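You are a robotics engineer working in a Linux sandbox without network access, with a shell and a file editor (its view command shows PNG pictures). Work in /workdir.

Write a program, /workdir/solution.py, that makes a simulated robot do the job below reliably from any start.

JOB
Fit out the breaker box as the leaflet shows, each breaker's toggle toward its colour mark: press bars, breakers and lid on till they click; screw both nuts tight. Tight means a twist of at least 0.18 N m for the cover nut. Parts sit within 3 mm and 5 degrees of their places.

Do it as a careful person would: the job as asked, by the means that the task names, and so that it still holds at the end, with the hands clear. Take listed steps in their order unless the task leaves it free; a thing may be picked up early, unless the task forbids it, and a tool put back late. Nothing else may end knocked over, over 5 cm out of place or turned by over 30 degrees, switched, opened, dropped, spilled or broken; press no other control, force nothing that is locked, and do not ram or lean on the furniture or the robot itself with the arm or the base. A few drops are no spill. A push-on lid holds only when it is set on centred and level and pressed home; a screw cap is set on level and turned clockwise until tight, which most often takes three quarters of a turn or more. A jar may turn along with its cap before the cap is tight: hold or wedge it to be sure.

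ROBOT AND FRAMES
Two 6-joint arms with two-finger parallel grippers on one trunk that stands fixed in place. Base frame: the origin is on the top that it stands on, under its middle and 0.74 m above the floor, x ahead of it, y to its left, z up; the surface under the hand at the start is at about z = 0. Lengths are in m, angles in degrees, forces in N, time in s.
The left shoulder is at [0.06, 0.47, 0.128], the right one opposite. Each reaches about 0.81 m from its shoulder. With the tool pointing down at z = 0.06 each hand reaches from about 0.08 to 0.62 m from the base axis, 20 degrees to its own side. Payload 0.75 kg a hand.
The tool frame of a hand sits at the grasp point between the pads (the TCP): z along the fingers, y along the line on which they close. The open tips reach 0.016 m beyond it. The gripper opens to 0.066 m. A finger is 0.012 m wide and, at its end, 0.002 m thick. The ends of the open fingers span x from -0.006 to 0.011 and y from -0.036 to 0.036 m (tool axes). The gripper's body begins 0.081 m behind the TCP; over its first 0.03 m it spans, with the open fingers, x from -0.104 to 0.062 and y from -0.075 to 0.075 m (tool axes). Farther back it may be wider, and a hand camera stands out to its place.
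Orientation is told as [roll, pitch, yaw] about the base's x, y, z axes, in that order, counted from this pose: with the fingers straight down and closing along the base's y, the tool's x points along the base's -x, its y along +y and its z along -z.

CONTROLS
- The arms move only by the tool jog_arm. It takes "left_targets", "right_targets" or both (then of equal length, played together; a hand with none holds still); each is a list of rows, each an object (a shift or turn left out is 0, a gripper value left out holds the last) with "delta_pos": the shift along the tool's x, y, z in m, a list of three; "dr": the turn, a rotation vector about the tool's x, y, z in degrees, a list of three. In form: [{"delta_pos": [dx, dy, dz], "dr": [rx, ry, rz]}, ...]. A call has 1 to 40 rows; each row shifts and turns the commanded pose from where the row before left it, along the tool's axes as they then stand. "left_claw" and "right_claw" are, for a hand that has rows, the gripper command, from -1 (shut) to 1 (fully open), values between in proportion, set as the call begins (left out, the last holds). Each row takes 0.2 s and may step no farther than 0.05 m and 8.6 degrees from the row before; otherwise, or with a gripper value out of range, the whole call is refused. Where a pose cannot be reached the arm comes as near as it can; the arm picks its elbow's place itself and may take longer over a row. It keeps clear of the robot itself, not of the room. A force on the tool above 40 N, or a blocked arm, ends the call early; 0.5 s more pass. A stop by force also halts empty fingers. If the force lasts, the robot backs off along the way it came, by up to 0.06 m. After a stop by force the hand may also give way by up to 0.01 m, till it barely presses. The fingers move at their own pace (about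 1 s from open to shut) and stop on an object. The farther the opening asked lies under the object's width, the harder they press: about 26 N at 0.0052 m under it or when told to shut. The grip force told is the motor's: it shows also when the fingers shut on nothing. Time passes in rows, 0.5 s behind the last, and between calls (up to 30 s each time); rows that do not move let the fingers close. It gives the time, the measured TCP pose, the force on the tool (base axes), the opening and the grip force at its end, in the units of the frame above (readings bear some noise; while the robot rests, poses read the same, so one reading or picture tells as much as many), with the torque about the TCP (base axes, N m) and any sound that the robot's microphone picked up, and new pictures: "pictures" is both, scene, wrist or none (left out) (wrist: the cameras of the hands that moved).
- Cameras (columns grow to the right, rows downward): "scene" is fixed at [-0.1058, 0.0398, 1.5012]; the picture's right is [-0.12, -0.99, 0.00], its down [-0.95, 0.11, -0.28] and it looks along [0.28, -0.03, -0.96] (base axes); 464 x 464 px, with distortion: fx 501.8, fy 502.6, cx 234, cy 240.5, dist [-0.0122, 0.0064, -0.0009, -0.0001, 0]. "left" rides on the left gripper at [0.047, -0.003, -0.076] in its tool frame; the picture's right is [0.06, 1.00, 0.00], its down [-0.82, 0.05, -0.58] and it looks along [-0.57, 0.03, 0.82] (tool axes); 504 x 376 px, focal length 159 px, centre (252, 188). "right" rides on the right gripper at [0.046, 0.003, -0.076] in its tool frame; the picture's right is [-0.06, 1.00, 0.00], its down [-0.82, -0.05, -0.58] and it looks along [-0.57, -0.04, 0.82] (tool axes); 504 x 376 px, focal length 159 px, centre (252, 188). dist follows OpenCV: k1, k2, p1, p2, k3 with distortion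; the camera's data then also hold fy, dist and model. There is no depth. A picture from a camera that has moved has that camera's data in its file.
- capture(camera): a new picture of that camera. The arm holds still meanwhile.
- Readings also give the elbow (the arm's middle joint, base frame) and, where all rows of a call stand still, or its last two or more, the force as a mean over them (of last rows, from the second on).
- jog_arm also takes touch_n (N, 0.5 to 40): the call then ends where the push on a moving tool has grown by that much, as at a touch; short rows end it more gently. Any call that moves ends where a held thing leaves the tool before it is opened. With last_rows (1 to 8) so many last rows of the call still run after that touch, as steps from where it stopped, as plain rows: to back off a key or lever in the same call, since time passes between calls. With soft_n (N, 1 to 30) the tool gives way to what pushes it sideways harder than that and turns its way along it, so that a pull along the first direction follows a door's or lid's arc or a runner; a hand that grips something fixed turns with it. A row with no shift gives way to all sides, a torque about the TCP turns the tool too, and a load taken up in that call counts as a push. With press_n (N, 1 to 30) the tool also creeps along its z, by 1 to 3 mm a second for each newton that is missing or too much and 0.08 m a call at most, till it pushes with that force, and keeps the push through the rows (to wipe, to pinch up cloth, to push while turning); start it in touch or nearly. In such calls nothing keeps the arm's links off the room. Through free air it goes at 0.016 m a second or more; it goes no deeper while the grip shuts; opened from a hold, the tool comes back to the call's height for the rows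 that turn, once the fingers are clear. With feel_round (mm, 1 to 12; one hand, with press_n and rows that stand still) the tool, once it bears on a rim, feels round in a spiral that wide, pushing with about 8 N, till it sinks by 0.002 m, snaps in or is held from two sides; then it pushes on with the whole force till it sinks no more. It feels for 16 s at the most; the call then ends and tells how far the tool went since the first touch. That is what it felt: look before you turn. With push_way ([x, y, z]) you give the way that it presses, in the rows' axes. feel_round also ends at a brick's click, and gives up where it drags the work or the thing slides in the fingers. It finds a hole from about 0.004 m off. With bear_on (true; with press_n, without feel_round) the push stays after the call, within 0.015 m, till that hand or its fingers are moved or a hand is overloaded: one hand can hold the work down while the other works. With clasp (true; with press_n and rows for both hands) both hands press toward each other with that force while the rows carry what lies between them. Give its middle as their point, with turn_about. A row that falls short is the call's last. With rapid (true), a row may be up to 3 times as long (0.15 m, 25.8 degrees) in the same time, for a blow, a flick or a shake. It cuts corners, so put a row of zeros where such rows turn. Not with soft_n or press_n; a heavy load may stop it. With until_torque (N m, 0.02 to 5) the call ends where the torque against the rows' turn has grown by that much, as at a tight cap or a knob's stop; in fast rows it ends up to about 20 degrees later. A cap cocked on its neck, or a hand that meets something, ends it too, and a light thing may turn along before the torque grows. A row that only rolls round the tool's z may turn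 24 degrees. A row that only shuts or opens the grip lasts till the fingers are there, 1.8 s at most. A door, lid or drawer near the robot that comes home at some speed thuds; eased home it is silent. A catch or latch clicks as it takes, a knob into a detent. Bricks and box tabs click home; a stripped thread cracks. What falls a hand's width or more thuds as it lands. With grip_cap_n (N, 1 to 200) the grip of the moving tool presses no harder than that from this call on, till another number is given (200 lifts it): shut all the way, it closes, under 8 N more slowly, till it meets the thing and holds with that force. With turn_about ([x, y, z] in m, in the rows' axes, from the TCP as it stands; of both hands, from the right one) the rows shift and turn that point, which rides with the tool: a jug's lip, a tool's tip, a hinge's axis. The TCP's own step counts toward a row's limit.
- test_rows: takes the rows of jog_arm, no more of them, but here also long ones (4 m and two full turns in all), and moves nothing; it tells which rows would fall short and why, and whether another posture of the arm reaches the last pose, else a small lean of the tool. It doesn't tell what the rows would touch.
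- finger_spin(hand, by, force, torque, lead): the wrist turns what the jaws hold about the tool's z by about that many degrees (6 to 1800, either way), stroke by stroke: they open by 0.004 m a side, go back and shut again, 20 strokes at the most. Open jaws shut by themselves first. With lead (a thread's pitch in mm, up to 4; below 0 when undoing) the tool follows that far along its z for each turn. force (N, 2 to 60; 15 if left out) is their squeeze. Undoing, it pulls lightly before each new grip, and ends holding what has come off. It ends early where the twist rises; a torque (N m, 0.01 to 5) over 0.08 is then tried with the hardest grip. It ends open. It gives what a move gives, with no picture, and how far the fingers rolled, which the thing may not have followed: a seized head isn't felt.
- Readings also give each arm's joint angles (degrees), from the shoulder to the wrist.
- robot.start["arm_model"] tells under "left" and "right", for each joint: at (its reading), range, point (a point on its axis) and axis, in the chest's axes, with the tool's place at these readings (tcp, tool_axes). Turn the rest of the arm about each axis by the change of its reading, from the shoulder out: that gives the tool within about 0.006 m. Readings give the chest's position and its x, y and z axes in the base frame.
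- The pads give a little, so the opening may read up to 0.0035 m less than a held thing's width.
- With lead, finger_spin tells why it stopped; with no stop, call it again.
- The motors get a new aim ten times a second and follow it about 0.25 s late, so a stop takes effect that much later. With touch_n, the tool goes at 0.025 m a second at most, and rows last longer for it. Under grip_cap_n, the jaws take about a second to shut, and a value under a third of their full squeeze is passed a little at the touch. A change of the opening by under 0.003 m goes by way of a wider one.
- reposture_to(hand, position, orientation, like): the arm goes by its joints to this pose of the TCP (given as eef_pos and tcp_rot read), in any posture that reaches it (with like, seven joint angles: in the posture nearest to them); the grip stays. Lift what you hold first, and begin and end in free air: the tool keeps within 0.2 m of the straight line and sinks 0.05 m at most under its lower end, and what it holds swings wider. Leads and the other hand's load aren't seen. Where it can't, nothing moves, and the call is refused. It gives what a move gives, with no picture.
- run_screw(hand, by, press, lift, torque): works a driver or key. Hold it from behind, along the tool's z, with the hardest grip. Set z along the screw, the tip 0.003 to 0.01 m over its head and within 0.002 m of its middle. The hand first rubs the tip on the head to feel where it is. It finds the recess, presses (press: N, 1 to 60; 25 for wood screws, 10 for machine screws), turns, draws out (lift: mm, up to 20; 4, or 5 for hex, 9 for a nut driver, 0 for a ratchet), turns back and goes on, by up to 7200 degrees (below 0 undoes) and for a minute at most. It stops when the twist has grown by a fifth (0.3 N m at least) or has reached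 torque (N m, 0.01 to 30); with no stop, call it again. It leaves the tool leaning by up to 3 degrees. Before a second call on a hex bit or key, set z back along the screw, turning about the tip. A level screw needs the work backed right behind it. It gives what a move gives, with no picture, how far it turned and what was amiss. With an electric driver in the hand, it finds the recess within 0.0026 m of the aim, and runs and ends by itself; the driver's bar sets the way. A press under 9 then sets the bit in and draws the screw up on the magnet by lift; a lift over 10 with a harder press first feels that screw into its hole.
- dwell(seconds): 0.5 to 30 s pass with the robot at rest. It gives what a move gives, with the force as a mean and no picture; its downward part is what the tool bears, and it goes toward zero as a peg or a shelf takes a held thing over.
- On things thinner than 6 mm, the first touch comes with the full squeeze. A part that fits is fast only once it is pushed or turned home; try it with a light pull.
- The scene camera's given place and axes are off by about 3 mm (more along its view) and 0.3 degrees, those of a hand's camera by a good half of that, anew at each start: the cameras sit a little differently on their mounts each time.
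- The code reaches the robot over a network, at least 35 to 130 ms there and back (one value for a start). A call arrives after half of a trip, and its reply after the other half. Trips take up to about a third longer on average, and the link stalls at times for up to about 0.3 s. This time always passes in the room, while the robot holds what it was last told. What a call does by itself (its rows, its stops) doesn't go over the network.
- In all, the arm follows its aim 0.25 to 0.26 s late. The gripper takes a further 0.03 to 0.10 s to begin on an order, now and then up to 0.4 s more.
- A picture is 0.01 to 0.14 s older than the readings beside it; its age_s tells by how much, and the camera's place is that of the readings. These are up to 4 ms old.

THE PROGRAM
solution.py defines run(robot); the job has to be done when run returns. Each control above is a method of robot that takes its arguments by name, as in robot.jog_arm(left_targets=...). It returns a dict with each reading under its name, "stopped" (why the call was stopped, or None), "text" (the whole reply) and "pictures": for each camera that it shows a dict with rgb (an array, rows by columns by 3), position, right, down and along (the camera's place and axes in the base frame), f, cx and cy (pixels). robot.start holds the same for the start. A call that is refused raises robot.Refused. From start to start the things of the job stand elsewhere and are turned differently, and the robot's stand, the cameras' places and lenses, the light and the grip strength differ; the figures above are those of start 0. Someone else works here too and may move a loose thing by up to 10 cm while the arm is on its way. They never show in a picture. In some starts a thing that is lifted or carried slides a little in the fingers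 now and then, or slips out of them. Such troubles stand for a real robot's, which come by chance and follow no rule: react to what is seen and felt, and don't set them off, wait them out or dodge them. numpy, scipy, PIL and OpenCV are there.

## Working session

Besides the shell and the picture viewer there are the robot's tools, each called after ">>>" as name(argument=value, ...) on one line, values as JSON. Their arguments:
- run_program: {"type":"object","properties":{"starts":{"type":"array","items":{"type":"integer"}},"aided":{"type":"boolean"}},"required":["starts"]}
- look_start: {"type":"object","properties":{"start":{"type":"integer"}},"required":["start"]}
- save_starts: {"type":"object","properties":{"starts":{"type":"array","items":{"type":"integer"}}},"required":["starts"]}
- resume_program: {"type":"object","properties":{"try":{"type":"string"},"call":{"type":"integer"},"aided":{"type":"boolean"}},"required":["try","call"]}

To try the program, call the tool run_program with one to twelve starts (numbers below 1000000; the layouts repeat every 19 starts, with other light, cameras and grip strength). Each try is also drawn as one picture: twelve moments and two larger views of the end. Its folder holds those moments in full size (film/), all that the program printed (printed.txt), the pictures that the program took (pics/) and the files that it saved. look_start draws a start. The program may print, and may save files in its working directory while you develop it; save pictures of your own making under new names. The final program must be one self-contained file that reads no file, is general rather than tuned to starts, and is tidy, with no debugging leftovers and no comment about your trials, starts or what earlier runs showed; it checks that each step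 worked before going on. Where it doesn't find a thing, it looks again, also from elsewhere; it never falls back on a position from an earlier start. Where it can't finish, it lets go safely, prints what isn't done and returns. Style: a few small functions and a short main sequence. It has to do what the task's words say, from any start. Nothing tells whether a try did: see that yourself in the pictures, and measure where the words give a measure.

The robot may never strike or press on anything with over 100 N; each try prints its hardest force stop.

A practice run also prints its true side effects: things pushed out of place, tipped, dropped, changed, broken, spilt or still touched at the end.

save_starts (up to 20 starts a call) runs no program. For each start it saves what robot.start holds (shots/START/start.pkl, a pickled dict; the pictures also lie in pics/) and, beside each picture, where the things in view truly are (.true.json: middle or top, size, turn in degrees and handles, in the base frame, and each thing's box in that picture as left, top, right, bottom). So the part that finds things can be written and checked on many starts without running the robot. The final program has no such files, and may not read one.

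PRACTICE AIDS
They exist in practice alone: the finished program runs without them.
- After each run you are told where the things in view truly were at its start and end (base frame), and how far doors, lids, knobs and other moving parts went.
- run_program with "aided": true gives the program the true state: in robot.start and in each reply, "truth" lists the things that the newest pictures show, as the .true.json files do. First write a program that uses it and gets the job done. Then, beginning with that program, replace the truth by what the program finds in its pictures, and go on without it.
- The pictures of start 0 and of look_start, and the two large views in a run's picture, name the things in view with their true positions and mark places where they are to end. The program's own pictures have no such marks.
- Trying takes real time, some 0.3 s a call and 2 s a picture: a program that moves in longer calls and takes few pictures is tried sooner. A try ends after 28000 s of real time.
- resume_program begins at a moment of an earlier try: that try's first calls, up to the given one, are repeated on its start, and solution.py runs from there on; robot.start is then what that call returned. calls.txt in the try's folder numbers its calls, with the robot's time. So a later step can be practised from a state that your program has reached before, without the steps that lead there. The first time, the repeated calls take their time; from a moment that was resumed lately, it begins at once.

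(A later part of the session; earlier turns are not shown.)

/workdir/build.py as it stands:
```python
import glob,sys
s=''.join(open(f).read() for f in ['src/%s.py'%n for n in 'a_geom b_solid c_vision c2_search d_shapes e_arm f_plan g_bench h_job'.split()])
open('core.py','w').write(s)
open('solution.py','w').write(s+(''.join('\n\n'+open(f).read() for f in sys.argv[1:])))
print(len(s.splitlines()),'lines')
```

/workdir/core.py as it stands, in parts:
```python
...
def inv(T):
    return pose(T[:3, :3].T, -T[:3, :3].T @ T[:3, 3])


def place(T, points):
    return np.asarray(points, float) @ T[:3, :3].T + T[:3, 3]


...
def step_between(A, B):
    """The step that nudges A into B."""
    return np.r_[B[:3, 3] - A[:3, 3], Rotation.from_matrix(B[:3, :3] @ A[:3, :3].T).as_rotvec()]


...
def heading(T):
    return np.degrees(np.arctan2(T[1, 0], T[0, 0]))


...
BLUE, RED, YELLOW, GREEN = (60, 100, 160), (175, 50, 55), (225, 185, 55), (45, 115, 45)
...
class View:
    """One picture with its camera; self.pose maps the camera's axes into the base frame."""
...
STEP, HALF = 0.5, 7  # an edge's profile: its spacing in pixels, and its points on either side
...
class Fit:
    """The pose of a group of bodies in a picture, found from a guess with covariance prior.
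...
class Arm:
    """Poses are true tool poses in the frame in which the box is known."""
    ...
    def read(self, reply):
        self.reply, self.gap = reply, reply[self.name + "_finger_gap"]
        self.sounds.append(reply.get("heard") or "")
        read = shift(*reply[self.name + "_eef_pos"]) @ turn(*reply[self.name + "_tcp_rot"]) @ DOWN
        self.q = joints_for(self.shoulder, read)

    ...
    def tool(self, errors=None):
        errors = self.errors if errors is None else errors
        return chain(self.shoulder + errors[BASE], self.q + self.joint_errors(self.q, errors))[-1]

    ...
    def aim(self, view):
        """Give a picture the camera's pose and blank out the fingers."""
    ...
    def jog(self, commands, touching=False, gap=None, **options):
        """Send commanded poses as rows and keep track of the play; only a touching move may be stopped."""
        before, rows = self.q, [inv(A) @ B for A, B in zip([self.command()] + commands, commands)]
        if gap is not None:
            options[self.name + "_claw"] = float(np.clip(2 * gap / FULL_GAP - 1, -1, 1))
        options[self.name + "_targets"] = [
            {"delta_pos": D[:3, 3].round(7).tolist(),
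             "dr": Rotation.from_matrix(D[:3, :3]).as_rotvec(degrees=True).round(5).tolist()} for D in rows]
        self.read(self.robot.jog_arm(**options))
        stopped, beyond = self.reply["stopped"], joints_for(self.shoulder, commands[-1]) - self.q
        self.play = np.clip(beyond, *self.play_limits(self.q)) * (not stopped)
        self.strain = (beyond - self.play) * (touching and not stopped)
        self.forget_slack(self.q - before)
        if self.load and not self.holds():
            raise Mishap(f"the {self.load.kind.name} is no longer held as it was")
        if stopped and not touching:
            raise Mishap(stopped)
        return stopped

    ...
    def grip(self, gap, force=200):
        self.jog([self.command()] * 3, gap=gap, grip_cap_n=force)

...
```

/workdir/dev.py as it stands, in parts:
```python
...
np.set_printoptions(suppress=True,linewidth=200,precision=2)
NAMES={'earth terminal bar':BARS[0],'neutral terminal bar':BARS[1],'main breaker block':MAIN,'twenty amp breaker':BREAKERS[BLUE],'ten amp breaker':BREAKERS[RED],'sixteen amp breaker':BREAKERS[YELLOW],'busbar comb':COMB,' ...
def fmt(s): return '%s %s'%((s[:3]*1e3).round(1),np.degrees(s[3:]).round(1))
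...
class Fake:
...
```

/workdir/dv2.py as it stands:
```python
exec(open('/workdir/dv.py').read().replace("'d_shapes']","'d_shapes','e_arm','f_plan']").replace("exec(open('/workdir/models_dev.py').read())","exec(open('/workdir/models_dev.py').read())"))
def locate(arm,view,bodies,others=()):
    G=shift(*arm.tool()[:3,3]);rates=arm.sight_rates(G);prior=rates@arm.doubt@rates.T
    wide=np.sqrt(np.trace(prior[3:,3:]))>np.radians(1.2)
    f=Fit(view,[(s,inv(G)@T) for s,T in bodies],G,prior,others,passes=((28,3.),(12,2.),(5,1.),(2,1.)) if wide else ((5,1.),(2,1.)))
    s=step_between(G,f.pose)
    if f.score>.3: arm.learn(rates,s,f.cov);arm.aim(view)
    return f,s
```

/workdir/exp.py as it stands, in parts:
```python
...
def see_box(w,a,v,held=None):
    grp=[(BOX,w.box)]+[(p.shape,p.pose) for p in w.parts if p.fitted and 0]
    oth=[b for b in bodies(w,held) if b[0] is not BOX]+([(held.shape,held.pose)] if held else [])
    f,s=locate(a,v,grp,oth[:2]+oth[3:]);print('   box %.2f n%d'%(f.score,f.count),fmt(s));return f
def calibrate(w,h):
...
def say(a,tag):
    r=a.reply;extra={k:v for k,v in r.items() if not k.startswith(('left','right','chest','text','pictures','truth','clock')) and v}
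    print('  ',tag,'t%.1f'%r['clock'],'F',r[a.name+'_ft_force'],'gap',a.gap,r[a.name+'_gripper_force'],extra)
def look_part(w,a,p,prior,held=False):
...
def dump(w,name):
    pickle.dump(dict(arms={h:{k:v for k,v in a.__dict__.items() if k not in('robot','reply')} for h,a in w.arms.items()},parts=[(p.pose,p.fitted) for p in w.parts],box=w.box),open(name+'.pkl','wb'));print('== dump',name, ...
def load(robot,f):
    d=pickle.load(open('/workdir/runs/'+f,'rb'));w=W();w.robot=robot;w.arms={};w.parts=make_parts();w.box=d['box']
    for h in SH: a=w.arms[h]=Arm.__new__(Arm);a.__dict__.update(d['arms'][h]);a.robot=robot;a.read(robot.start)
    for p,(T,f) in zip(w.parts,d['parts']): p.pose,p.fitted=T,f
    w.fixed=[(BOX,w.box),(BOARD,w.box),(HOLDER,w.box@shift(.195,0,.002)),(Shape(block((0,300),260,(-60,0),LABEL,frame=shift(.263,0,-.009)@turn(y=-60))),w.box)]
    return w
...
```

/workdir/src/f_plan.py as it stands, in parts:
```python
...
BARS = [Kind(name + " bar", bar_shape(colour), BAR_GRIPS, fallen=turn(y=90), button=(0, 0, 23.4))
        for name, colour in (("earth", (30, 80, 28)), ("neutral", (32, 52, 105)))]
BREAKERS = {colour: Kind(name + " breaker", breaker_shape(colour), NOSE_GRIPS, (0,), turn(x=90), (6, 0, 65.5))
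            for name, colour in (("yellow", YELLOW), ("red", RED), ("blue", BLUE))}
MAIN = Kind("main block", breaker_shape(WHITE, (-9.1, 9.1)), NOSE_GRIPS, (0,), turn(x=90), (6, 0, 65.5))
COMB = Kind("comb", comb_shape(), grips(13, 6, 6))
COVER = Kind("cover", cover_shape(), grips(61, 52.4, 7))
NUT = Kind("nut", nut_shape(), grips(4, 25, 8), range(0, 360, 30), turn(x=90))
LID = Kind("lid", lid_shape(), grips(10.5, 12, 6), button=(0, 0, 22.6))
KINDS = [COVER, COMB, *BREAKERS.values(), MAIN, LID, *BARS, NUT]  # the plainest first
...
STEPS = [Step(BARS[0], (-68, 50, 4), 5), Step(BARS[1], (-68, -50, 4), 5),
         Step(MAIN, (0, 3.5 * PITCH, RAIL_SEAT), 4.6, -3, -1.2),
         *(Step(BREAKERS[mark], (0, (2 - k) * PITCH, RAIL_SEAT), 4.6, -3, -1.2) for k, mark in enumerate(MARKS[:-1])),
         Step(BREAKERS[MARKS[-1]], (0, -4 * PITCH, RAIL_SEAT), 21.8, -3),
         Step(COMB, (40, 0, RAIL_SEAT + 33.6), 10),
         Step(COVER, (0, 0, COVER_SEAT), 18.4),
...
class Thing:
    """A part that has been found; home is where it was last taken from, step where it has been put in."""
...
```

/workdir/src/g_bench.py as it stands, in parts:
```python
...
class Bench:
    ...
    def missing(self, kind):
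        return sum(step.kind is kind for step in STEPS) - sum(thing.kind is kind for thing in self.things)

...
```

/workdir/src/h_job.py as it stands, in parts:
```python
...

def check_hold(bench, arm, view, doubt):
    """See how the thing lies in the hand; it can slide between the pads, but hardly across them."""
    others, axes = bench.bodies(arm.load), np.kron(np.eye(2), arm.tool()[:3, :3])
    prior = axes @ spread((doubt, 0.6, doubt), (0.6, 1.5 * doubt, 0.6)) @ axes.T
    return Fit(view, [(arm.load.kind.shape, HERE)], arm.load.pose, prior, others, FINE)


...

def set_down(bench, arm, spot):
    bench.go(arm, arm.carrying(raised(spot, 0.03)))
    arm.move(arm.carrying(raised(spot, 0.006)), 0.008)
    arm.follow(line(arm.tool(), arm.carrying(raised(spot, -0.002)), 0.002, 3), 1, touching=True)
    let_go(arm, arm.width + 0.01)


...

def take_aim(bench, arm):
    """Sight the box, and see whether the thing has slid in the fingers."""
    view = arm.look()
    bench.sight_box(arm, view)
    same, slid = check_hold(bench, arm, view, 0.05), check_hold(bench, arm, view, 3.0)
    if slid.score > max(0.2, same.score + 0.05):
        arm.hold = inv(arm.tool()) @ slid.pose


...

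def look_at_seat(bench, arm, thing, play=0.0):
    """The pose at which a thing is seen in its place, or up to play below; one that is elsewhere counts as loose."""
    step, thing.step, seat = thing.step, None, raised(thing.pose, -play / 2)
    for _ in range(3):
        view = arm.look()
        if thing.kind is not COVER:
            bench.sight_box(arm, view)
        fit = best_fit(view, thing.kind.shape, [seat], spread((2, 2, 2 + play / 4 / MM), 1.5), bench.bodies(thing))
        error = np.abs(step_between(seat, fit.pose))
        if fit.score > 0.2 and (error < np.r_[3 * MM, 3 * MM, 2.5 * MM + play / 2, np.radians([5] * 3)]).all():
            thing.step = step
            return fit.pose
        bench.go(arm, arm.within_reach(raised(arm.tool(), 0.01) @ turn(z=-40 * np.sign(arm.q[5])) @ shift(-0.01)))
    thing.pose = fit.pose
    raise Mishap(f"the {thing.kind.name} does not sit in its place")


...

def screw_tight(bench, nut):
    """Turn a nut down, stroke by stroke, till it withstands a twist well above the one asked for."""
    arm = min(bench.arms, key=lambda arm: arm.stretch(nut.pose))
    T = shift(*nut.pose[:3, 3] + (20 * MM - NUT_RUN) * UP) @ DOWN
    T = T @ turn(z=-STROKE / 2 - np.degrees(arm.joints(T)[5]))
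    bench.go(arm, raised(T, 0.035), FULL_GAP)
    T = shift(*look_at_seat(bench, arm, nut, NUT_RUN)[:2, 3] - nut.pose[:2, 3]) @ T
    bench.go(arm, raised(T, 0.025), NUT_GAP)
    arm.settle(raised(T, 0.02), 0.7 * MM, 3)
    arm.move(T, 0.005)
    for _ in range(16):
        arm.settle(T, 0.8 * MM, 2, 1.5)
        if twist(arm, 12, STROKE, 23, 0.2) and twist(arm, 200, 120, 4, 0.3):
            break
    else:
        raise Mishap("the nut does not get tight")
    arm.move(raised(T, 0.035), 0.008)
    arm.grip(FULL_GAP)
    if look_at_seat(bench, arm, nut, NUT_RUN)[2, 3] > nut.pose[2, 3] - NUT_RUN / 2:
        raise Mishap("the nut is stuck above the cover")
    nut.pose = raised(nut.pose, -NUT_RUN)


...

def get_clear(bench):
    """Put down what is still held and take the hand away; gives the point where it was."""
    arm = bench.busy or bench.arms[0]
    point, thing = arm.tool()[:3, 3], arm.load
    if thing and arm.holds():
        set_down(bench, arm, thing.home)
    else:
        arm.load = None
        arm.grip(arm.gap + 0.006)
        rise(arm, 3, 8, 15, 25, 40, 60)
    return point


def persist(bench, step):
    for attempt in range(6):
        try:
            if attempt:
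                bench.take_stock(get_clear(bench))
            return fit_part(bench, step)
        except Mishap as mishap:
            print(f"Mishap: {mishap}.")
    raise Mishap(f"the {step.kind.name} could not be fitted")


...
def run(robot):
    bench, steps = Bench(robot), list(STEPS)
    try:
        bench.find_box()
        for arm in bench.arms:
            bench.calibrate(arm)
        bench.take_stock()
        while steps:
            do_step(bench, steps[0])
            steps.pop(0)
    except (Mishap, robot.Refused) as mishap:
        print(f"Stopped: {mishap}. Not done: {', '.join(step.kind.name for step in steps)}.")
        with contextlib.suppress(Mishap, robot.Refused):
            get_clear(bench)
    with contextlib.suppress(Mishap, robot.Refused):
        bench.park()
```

```bash
cd /workdir; df -h . | tail -1; cat > hooks.py <<'EOF'
# ---- dev hooks
import pickle,time,traceback,os,sys
np.set_printoptions(suppress=True,linewidth=250,precision=2)
_L=open('log.txt','a',buffering=1);_S=dict(n=0,clock=0.,depth=0,truth=[],looks=[],bench=None,pic=0,t0=time.process_time())
def log(*a):
    _L.write('[%d %.0f] '%(_S['n'],_S['clock'])+' '*_S['depth']+' '.join(map(str,a))+'\n')
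_print=print
def print(*a): log('PRINT',*a);_print('[%d]'%_S['n'],*a)
_NAMES={'earth terminal bar':BARS[0],'neutral terminal bar':BARS[1],'main breaker block':MAIN,'twenty amp breaker':BREAKERS[BLUE],'ten amp breaker':BREAKERS[RED],'sixteen amp breaker':BREAKERS[YELLOW],'busbar comb':COMB,'breaker box cover':COVER,'cover nut':NUT,'window lid':LID}
def _f(s): return '%s %s'%((s[:3]*1e3).round(1),np.degrees(s[3:]).round(1))
def _p(T): return '%s yaw %.1f tilt %.1f'%((T[:3,3]*1e3).round(1),heading(T),np.degrees(np.arccos(np.clip(abs(T[2,2]),0,1))))
def _tr(th):
    c=place(th.pose,[0,0,th.kind.shape.high[2]/2]);L=[t for t in _S['truth'] if _NAMES.get(t['name']) is th.kind]
    if not L: return ''
    t=min(L,key=lambda t:np.linalg.norm(c-t['centre']));return '| true-est %s yaw %.0f tilt %.0f'%(((t['centre']-c)*1e3).round(1),(t['yaw']+90+180)%360-180,t['tilt'])
def _snap(b):
    sh={id(v):k for k,v in globals().items() if isinstance(v,Shape)}
    return dict(box=b.box,surveys=b.surveys,busy=b.busy and b.busy.name,fixed=[(sh[id(s)],T) for s,T in b.fixed],
      things=[{**t.__dict__,'kind':KINDS.index(t.kind),'step':t.step and STEPS.index(t.step)} for t in b.things],
      arms=[{**{k:v for k,v in a.__dict__.items() if k not in('robot','sounds','reply')},'load':a.load and b.things.index(a.load)} for a in b.arms],n=_S['n'],clock=_S['clock'])
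def _restore(b,d):
    b.box,b.surveys=d['box'],d['surveys'];b.fixed=[(globals()[k],T) for k,T in d['fixed']];b.things=[]
    for t in d['things']:
        th=Thing(KINDS[t['kind']],t['pose']);th.__dict__.update({**t,'kind':th.kind,'step':None if t['step'] is None else STEPS[t['step']]});b.things.append(th)
    for a,s in zip(b.arms,d['arms']): a.__dict__.update({**s,'load':None if s['load'] is None else b.things[s['load']]})
    b.busy=next((a for a in b.arms if a.name==d['busy']),None)
class _Proxy:
    def __init__(s,r): s.r=r;s.start=r.start;s.Refused=r.Refused
    def __getattr__(s,name):
        def call(**k):
            _S['n']+=1;r=getattr(s.r,name)(**k);_S['clock']=r.get('clock',_S['clock'])
            if r.get('truth'): _S['truth']=r['truth']
            if name=='capture': _S['pic']+=1
            else:
                h='left' if 'left_targets' in k or k.get('hand')=='left' else 'right'
                log('.',name[:3],h[0],len(k.get(h+'_targets',[])),{a:b for a,b in k.items() if 'targets' not in a} or '',(np.array(r[h+'_eef_pos'])*1e3).round(1),'F',np.array(r[h+'_ft_force']).round(0),'Tz',r[h+'_torque'][2],'gap %.1f'%(r[h+'_finger_gap']*1e3),*(['HEARD',r['heard']] if r.get('heard') else []),*(['STOPPED',r['stopped']] if r.get('stopped') else []))
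            return r
        return call
def _wrap(owner,name,pre=None,post=None):
    f=owner[name] if isinstance(owner,dict) else getattr(owner,name)
    def g(*a,**k):
        if pre is not False: log('>',name,pre(*a,**k) if pre else '')
        _S['depth']+=1;t=time.process_time()
        try: r=f(*a,**k)
        except Mishap as e: log('!!',name,e);raise
        finally: _S['depth']-=1
        if post: log('<',name,post(r,*a,**k),'cpu %.1f'%(time.process_time()-t))
        return r
    if isinstance(owner,dict): owner[name]=g
    else: setattr(owner,name,g)
_fi=Fit.__init__
def _fit(s,*a,**k): _fi(s,*a,**k);_S['fit']=s
Fit.__init__=_fit
_bi=Bench.__init__
def _binit(s,*a): _bi(s,*a);_S['bench']=s
Bench.__init__=_binit
_look=Arm.look
def _lk(s):
    v=_look(s);_S['looks'].append(dict(_snap(_S['bench']),pic=_S['pic'],arm=s.name,pose=v.pose,truth=_S['truth']));log('look pic',_S['pic'],s.name,_p(s.tool()));return v
Arm.look=_lk
_G=globals()
def _stock(r,b,*a): return 'missing %s\n'%[k.name for k in KINDS if b.missing(k)]+'\n'.join('      %s %s %s'%(t.kind.name,_p(t.pose),_tr(t)) for t in b.things if not t.step)
_wrap(Bench,'find_box',None,lambda r,b:_p(b.box))
_wrap(Bench,'calibrate',None,lambda r,b,a:'')
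_sb=Bench.sight_box
def _sight(b,arm,view):
    T=arm.tool();r=_sb(b,arm,view);log('sight',r,'%.2f n%d'%(_S['fit'].score,_S['fit'].count),_f(step_between(T,arm.tool())));return r
Bench.sight_box=_sight
_wrap(Bench,'take_stock',lambda b,near=None:near,_stock)
_wrap(Bench,'search',None,lambda r,b,v:[k.name for k in KINDS if b.missing(k)])
_wrap(Arm,'settle',False,lambda r,a,T,*x,**k:'%s %s'%(r,_f(step_between(T,a.tool()))))
_wrap(_G,'plan',False,lambda m,*a:'%s %s cost %.1f lean %.0f w %.0f final %s from %s to %s'%(m.thing.kind.name,m.arm.name,m.cost,np.degrees(np.arccos(-m.grip.tool[2,2])),m.grip.width*1e3,m.final,_p(m.start),_p(m.end)))
_rf=refit
def refit(b,v,th,prior):
    T=th.pose;r=_rf(b,v,th,prior);log('refit',th.kind.name,'%.2f (%.2f)'%(r,_S['fit'].score),_f(step_between(T,th.pose)),_tr(th));return r
_wrap(_G,'check_hold',False,lambda f,b,a,v,d:'d%.1f %.2f n%d %s %s'%(d,f.score,f.count,_f(step_between(inv(a.tool())@a.load.pose,inv(a.tool())@f.pose)),_tr(a.load)))
_wrap(_G,'pick_up',None,lambda r,*a:r)
_wrap(_G,'sink',False,lambda r,b,a,aim,s:'h %.1f off %s'%(r*1e3,_f(step_between(aim,a.tool()@a.hold))))
_wrap(_G,'insert',None,lambda r,*a:r)
_wrap(_G,'look_at_seat',None,lambda T,b,a,th,*x:'%.2f %s %s'%(_S['fit'].score,_f(step_between(th.pose,T)),_tr(th)))
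_wrap(_G,'twist',False,lambda r,*a:r)
for _k in('set_down','let_go','take_aim','get_clear','screw_tight'): _wrap(_G,_k)
_wrap(_G,'press',lambda b,t:t.kind.name)
_ds=do_step
def do_step(b,step):
    k=STEPS.index(step);log('==== STEP',k,step.kind.name,'cpu %.0f'%(time.process_time()-_S['t0']));pickle.dump(_snap(b),open('ck%d.pkl'%k,'wb'));_ds(b,step)
_run=run
def run(robot):
    try:
        if os.path.exists('/workdir/resume.txt'):
            f,*rest=open('/workdir/resume.txt').read().split();d=pickle.load(open(f,'rb'));k=int(f.split('ck')[-1][:-4]);_S['n']=d['n']
            Bench.find_box=lambda b:_restore(b,d);Bench.calibrate=lambda b,a:None;ts=Bench.take_stock
            def once(b,*a): Bench.take_stock=ts
            Bench.take_stock=once;ds=_G['do_step'];last=int(rest[0]) if rest else 99
            _G['do_step']=lambda b,s:ds(b,s) if k<=STEPS.index(s)<=last else None
        _run(_Proxy(robot));log('==== END cpu %.0f'%(time.process_time()-_S['t0']))
    except Exception:
        log('CRASH',traceback.format_exc());_print(traceback.format_exc()[-600:])
    finally: pickle.dump(_S['looks'],open('looks.pkl','wb'))
EOF
cat >> dev.py <<'EOF'
_h=open('/workdir/hooks.py').read();exec(_h[_h.index('def _restore'):_h.index('class _Proxy')])
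def look_of(run,pic):
    """bench, arm, view as they were at that picture of a run folder"""
    run=run if '/' in run else 'runs/'+run
    d=next(l for l in pickle.load(open(run+'/looks.pkl','rb')) if l['pic']==pic)
    f=[f for f in sorted(glob.glob(run+'/pics/*.png'),key=lambda f:int(os.path.basename(f).split('_')[0])) if not os.path.basename(f).startswith('000')][pic-1]
    b=Bench(Fake(0));_restore(b,d);a=next(a for a in b.arms if a.name==d['arm']);assert a.name in f,f
    j=json.load(open(f[:-4]+'.json'));j['rgb']=np.array(Image.open(f).convert('RGB'));b.truth=d['truth'];b.file=f
    return b,a,a.aim(View(j))
EOF
cat runs/015_start17/pics/004_left.json | head -c 600; python3 build.py hooks.py
```

```text
/dev/vda        252G  2.8G   79G   4% /
{"position": [0.2922, 0.1038, 0.2024], "right": [-0.0571, 0.9843, -0.1673], "down": [0.8111, 0.1435, 0.5671], "along": [0.5822, -0.1034, -0.8064], "f": 159.0, "cx": 252.0, "cy": 188.0, "age_s": 0.074}1468 lines
```

>>> run_program(starts=[0,1], aided=true)

```text
start 0: the program ran to its end; ended at 10 s after 5 calls; force stops 0; side effects: none; picture: runs/016_start0/film.png
truly, at the start (base frame, m): busbar comb middle [0.46, -0.025, 0.024], turned -90.0 degrees; breaker box cover middle [0.341, 0.36, 0.045], turned -10.0 degrees; earth terminal bar middle [0.416, -0.047, 0.021], turned -117.0 degrees; neutral terminal bar middle [0.405, 0.057, 0.021], turned 18.0 degrees; main breaker block middle [0.459, -0.467, 0.043], turned -11.0 degrees; twenty amp breaker middle [0.395, -0.24, 0.046], turned -90.0 degrees; ten amp breaker middle [0.25, -0.36, 0.046], turned -90.0 degrees; sixteen amp breaker middle [0.25, -0.24, 0.046], turned -90.0 degrees; sixteen amp breaker middle [0.395, -0.36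, 0.046], turned -90.0 degrees; twenty amp breaker middle [0.25, -0.42, 0.046], turned -90.0 degrees; ten amp breaker middle [0.395, -0.3, 0.046], turned -90.0 degrees; sixteen amp breaker middle [0.25, -0.3, 0.046], turned -90.0 degrees; cover nut middle [0.485, -0.225, 0.019], turned -66.0 degrees; cover nut middle [0.169, -0.26, 0.019], turned 153.0 degrees; window lid middle [0.384, 0.186, 0.021], turned -9.0 degrees; breaker box back middle [0.265, -0.025, 0.052], turned -90.0 degrees
truly, at the end (base frame, m): busbar comb middle [0.46, -0.025, 0.024], turned -90.0 degrees; breaker box cover middle [0.341, 0.36, 0.045], turned -10.0 degrees; earth terminal bar middle [0.416, -0.047, 0.021], turned -117.0 degrees; neutral terminal bar middle [0.405, 0.057, 0.021], turned 18.0 degrees; main breaker block middle [0.459, -0.467, 0.043], turned -11.0 degrees; twenty amp breaker middle [0.395, -0.24, 0.046], turned -90.0 degrees; ten amp breaker middle [0.25, -0.36, 0.046], turned -90.0 degrees; sixteen amp breaker middle [0.25, -0.24, 0.046], turned -90.0 degrees; sixteen amp breaker middle [0.395, -0.36, 0.046], turned -90.0 degrees; twenty amp breaker middle [0.25, -0.42, 0.046], turned -90.0 degrees; ten amp breaker middle [0.395, -0.3, 0.046], turned -90.0 degrees; sixteen amp breaker middle [0.25, -0.3, 0.046], turned -90.0 degrees; cover nut middle [0.485, -0.225, 0.019], turned -66.0 degrees; cover nut middle [0.169, -0.26, 0.019], turned 153.0 degrees; window lid middle [0.384, 0.186, 0.021], turned -9.0 degrees; breaker box back middle [0.265, -0.025, 0.052], turned -90.0 degrees

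                                ~~~~~~~~^^
  File "solution.py", line 1529, in _lk
    v=_look(s);_S['looks'].append(dict(_snap(_S['bench']),pic=_S['pic'],arm=s.name,pose=v.pose,truth=_S['truth']));log('look pic',_S['pic'],s.name,_p(s.tool()));return v
  File "solution.py", line 595, in look
    self.read(self.robot.capture(camera=self.name))
    ~~~~~~~~~^^^^^^^^^^^^^^^^^^^^^^^^^^^^^^^^^^^^^^
  File "solution.py", line 569, in read
    self.reply, self.gap = reply, reply[self.name + "_finger_gap"]
                                  ~~~~~^^^^^^^^^^^^^^^^^^^^^^^^^^^
KeyError: 'left_finger_gap'

start 1: the program ran to its end; ended at 11 s after 5 calls; force stops 0; side effects: none; picture: runs/016_start1/film.png
truly, at the start (base frame, m): busbar comb middle [0.51, -0.075, 0.024], turned -90.0 degrees; breaker box cover middle [0.302, 0.326, 0.045], turned 27.0 degrees; earth terminal bar middle [0.453, -0.103, 0.021], turned -134.0 degrees; neutral terminal bar middle [0.482, -0.029, 0.021], turned -78.0 degrees; main breaker block middle [0.335, -0.622, 0.037], turned 48.0 degrees; twenty amp breaker middle [0.445, -0.29, 0.046], turned -90.0 degrees; ten amp breaker middle [0.3, -0.41, 0.046], turned -90.0 degrees; sixteen amp breaker middle [0.3, -0.29, 0.046], turned -90.0 degrees; sixteen amp breaker middle [0.445, -0.41, 0.046], turned -90.0 degrees; twenty amp breaker middle [0.3, -0.47, 0.046], turned -90.0 degrees; ten amp breaker middle [0.445, -0.35, 0.046], turned -90.0 degrees; sixteen amp breaker middle [0.3, -0.35, 0.046], turned -90.0 degrees; cover nut middle [0.494, 0.131, 0.019], turned 61.0 degrees; cover nut middle [0.47, -0.25, 0.019], turned 132.0 degrees; window lid middle [0.375, 0.137, 0.021], turned 0.0 degrees; breaker box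 back middle [0.315, -0.075, 0.052], turned -90.0 degrees
truly, at the end (base frame, m): busbar comb middle [0.51, -0.075, 0.024], turned -90.0 degrees; breaker box cover middle [0.302, 0.326, 0.045], turned 27.0 degrees; earth terminal bar middle [0.453, -0.103, 0.021], turned -134.0 degrees; neutral terminal bar middle [0.482, -0.029, 0.021], turned -78.0 degrees; main breaker block middle [0.335, -0.622, 0.037], turned 48.0 degrees; twenty amp breaker middle [0.445, -0.29, 0.046], turned -90.0 degrees; ten amp breaker middle [0.3, -0.41, 0.046], turned -90.0 degrees; sixteen amp breaker middle [0.3, -0.29, 0.046], turned -90.0 degrees; sixteen amp breaker middle [0.445, -0.41, 0.046], turned -90.0 degrees; twenty amp breaker middle [0.3, -0.47, 0.046], turned -90.0 degrees; ten amp breaker middle [0.445, -0.35, 0.046], turned -90.0 degrees; sixteen amp breaker middle [0.3, -0.35, 0.046], turned -90.0 degrees; cover nut middle [0.494, 0.131, 0.019], turned 61.0 degrees; cover nut middle [0.47, -0.25, 0.019], turned 132.0 degrees; window lid middle [0.375, 0.137, 0.021], turned 0.0 degrees; breaker box back middle [0.315, -0.075, 0.052], turned -90.0 degrees

                                ~~~~~~~~^^
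  File "solution.py", line 1529, in _lk
    v=_look(s);_S['looks'].append(dict(_snap(_S['bench']),pic=_S['pic'],arm=s.name,pose=v.pose,truth=_S['truth']));log('look pic',_S['pic'],s.name,_p(s.tool()));return v
  File "solution.py", line 595, in look
    self.read(self.robot.capture(camera=self.name))
    ~~~~~~~~~^^^^^^^^^^^^^^^^^^^^^^^^^^^^^^^^^^^^^^
  File "solution.py", line 569, in read
    self.reply, self.gap = reply, reply[self.name + "_finger_gap"]
                                  ~~~~~^^^^^^^^^^^^^^^^^^^^^^^^^^^
KeyError: 'left_finger_gap'
```

```bash
cd /workdir; grep -n -A6 "def look" old/src_v1/e_arm.py; grep -n "capture\|pictures=" dv2.py exp2.py exp3.py | head
```

```text
56:    def look(self):
57-        picture = self.reply["pictures"].get(self.name) or self.robot.capture(camera=self.name)["pictures"][self.name]
58-        return self.aim(View(picture))
59-
60-    def aim(self, view):
61-        """Give a picture the camera's pose and blank out the fingers."""
62-        view.pose, view.hidden = self.camera(), np.zeros_like(view.hidden)
exp2.py:19:    r=w.robot.capture(camera=a.name);v=a.aim(View(r['pictures'][a.name]))
exp2.py:20:    if r.get('heard'): print('      ** heard in capture',r['heard'])
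exp2.py:58:        r=w.robot.finger_spin(hand=a.name,by=540,force=15,torque=.25,lead=1.0);a.read(r);print('    spin',where(a,goal),r['text'].replace('\n',' | ')[:1500] if k<1 else '',{k:v for k,v in r.items() if not k.startswith(('left','right','chest','text','pictures','truth')) and v},[t for t in w.robot.capture(camera=a.name)['truth'] if t['name']==p.name])
exp2.py:81:    tr=[t for t in w.robot.capture(camera='scene').get('truth',[]) if t['name']==p.name]
exp3.py:4:    tr=[t for t in w.robot.capture(camera='scene').get('truth',[]) if t['name']==p.name]
```

```bash
cd /workdir; python3 - <<'EOF'
s=open('src/e_arm.py').read()
s=s.replace('''        self.read(self.robot.capture(camera=self.name))
        return self.aim(View(self.reply["pictures"][self.name]))
''','''        reply = self.robot.capture(camera=self.name)
        self.sounds.append(reply.get("heard") or "")
        return self.aim(View(reply["pictures"][self.name]))
''')
open('src/e_arm.py','w').write(s)
EOF
python3 build.py hooks.py
```

```text
1469 lines
```

>>> run_program(starts=[0,1], aided=true)

```text
start 0: the program ran to its end; ended at 387 s after 225 calls; force stops 0; side effects: none; picture: runs/017_start0/film.png
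truly, at the start (base frame, m): busbar comb middle [0.46, -0.025, 0.024], turned -90.0 degrees; breaker box cover middle [0.341, 0.36, 0.045], turned -10.0 degrees; earth terminal bar middle [0.416, -0.047, 0.021], turned -117.0 degrees; neutral terminal bar middle [0.405, 0.057, 0.021], turned 18.0 degrees; main breaker block middle [0.459, -0.467, 0.043], turned -11.0 degrees; twenty amp breaker middle [0.395, -0.24, 0.046], turned -90.0 degrees; ten amp breaker middle [0.25, -0.36, 0.046], turned -90.0 degrees; sixteen amp breaker middle [0.25, -0.24, 0.046], turned -90.0 degrees; sixteen amp breaker middle [0.395, -0.36, 0.046], turned -90.0 degrees; twenty amp breaker middle [0.25, -0.42, 0.046], turned -90.0 degrees; ten amp breaker middle [0.395, -0.3, 0.046], turned -90.0 degrees; sixteen amp breaker middle [0.25, -0.3, 0.046], turned -90.0 degrees; cover nut middle [0.485, -0.225, 0.019], turned -66.0 degrees; cover nut middle [0.169, -0.26, 0.019], turned 153.0 degrees; window lid middle [0.384, 0.186, 0.021], turned -9.0 degrees; breaker box back middle [0.265, -0.025, 0.052], turned -90.0 degrees
truly, at the end (base frame, m): busbar comb middle [0.46, -0.025, 0.024], turned -90.0 degrees; breaker box cover middle [0.341, 0.36, 0.045], turned -10.0 degrees; earth terminal bar middle [0.197, 0.019, 0.028], turned -90.0 degrees; neutral terminal bar middle [0.405, 0.057, 0.021], turned 18.0 degrees; main breaker block middle [0.459, -0.467, 0.043], turned -11.0 degrees; twenty amp breaker middle [0.395, -0.24, 0.046], turned -90.0 degrees; ten amp breaker middle [0.25, -0.36, 0.046], turned -90.0 degrees; sixteen amp breaker middle [0.25, -0.24, 0.046], turned -90.0 degrees; sixteen amp breaker middle [0.395, -0.36, 0.046], turned -90.0 degrees; twenty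 amp breaker middle [0.25, -0.42, 0.046], turned -90.0 degrees; ten amp breaker middle [0.395, -0.3, 0.046], turned -90.0 degrees; sixteen amp breaker middle [0.25, -0.3, 0.046], turned -90.0 degrees; cover nut middle [0.485, -0.225, 0.019], turned -66.0 degrees; cover nut middle [0.169, -0.26, 0.019], turned 153.0 degrees; window lid middle [0.384, 0.186, 0.021], turned -9.0 degrees; breaker box back middle [0.265, -0.025, 0.052], turned -90.0 degrees
[155] Mishap: the earth bar does not click home.
[168] Mishap: there is no way to take the earth bar to its place.
[184] Mishap: there is no way to take the earth bar to its place.
[198] Mishap: there is no way to take the earth bar to its place.
[210] Mishap: there is no way to take the earth bar to its place.
[222] Mishap: there is no way to take the earth bar to its place.
[222] Stopped: the earth bar could not be fitted. Not done: earth bar, neutral bar, main block, blue breaker, red breaker, yellow breaker, yellow breaker, blue breaker, red breaker, yellow breaker, comb, cover, nut, nut, lid.

start 1: the program ran to its end; ended at 1415 s after 870 calls; force stops 0; side effects: none; picture: runs/017_start1/film.png
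truly, at the start (base frame, m): busbar comb middle [0.51, -0.075, 0.024], turned -90.0 degrees; breaker box cover middle [0.302, 0.326, 0.045], turned 27.0 degrees; earth terminal bar middle [0.453, -0.103, 0.021], turned -134.0 degrees; neutral terminal bar middle [0.482, -0.029, 0.021], turned -78.0 degrees; main breaker block middle [0.335, -0.622, 0.037], turned 48.0 degrees; twenty amp breaker middle [0.445, -0.29, 0.046], turned -90.0 degrees; ten amp breaker middle [0.3, -0.41, 0.046], turned -90.0 degrees; sixteen amp breaker middle [0.3, -0.29, 0.046], turned -90.0 degrees; sixteen amp breaker middle [0.445, -0.41, 0.046], turned -90.0 degrees; twenty amp breaker middle [0.3, -0.47, 0.046], turned -90.0 degrees; ten amp breaker middle [0.445, -0.35, 0.046], turned -90.0 degrees; sixteen amp breaker middle [0.3, -0.35, 0.046], turned -90.0 degrees; cover nut middle [0.494, 0.131, 0.019], turned 61.0 degrees; cover nut middle [0.47, -0.25, 0.019], turned 132.0 degrees; window lid middle [0.375, 0.137, 0.021], turned 0.0 degrees; breaker box back middle [0.315, -0.075, 0.052], turned -90.0 degrees
truly, at the end (base frame, m): breaker box cover middle [0.349, -0.049, 0.059], turned -93.0 degrees; main breaker block middle [0.352, 0.014, 0.054], turned -92.0 degrees; twenty amp breaker middle [0.347, -0.086, 0.054], turned -93.0 degrees; ten amp breaker middle [0.35, -0.031, 0.054], turned -92.0 degrees; sixteen amp breaker middle [0.346, -0.123, 0.054], turned -93.0 degrees; sixteen amp breaker middle [0.349, -0.05, 0.054], turned -93.0 degrees; twenty amp breaker middle [0.351, -0.013, 0.054], turned -93.0 degrees; ten amp breaker middle [0.347, -0.104, 0.054], turned -93.0 degrees; sixteen amp breaker middle [0.348, -0.068, 0.054], turned -92.0 degrees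; cover nut middle [0.314, 0.038, 0.09], turned -140.0 degrees; cover nut middle [0.354, 0.075, 0.09], turned 102.0 degrees; window lid middle [0.417, 0.16, 0.021], turned -2.0 degrees; breaker box back middle [0.349, -0.05, 0.052], turned -92.0 degrees; breaker box work board middle [0.409, -0.053, 0.01], turned -92.0 degrees
[400] Mishap: the red breaker does not click home.
[437] Mishap: the red breaker does not click home.
[610] Mishap: the fingers miss the nut.
[633] Mishap: the nut does not sit in its place.
[705] Mishap: the nut is not where it was.
[726] Mishap: the nut is not where it was.
[790] Mishap: the nut is not where it was.
[818] Mishap: the nut is not where it was.
[840] Mishap: the nut is not where it was.
[867] Mishap: the nut is not where it was.
[867] Stopped: the nut could not be fitted. Not done: nut, lid.
```

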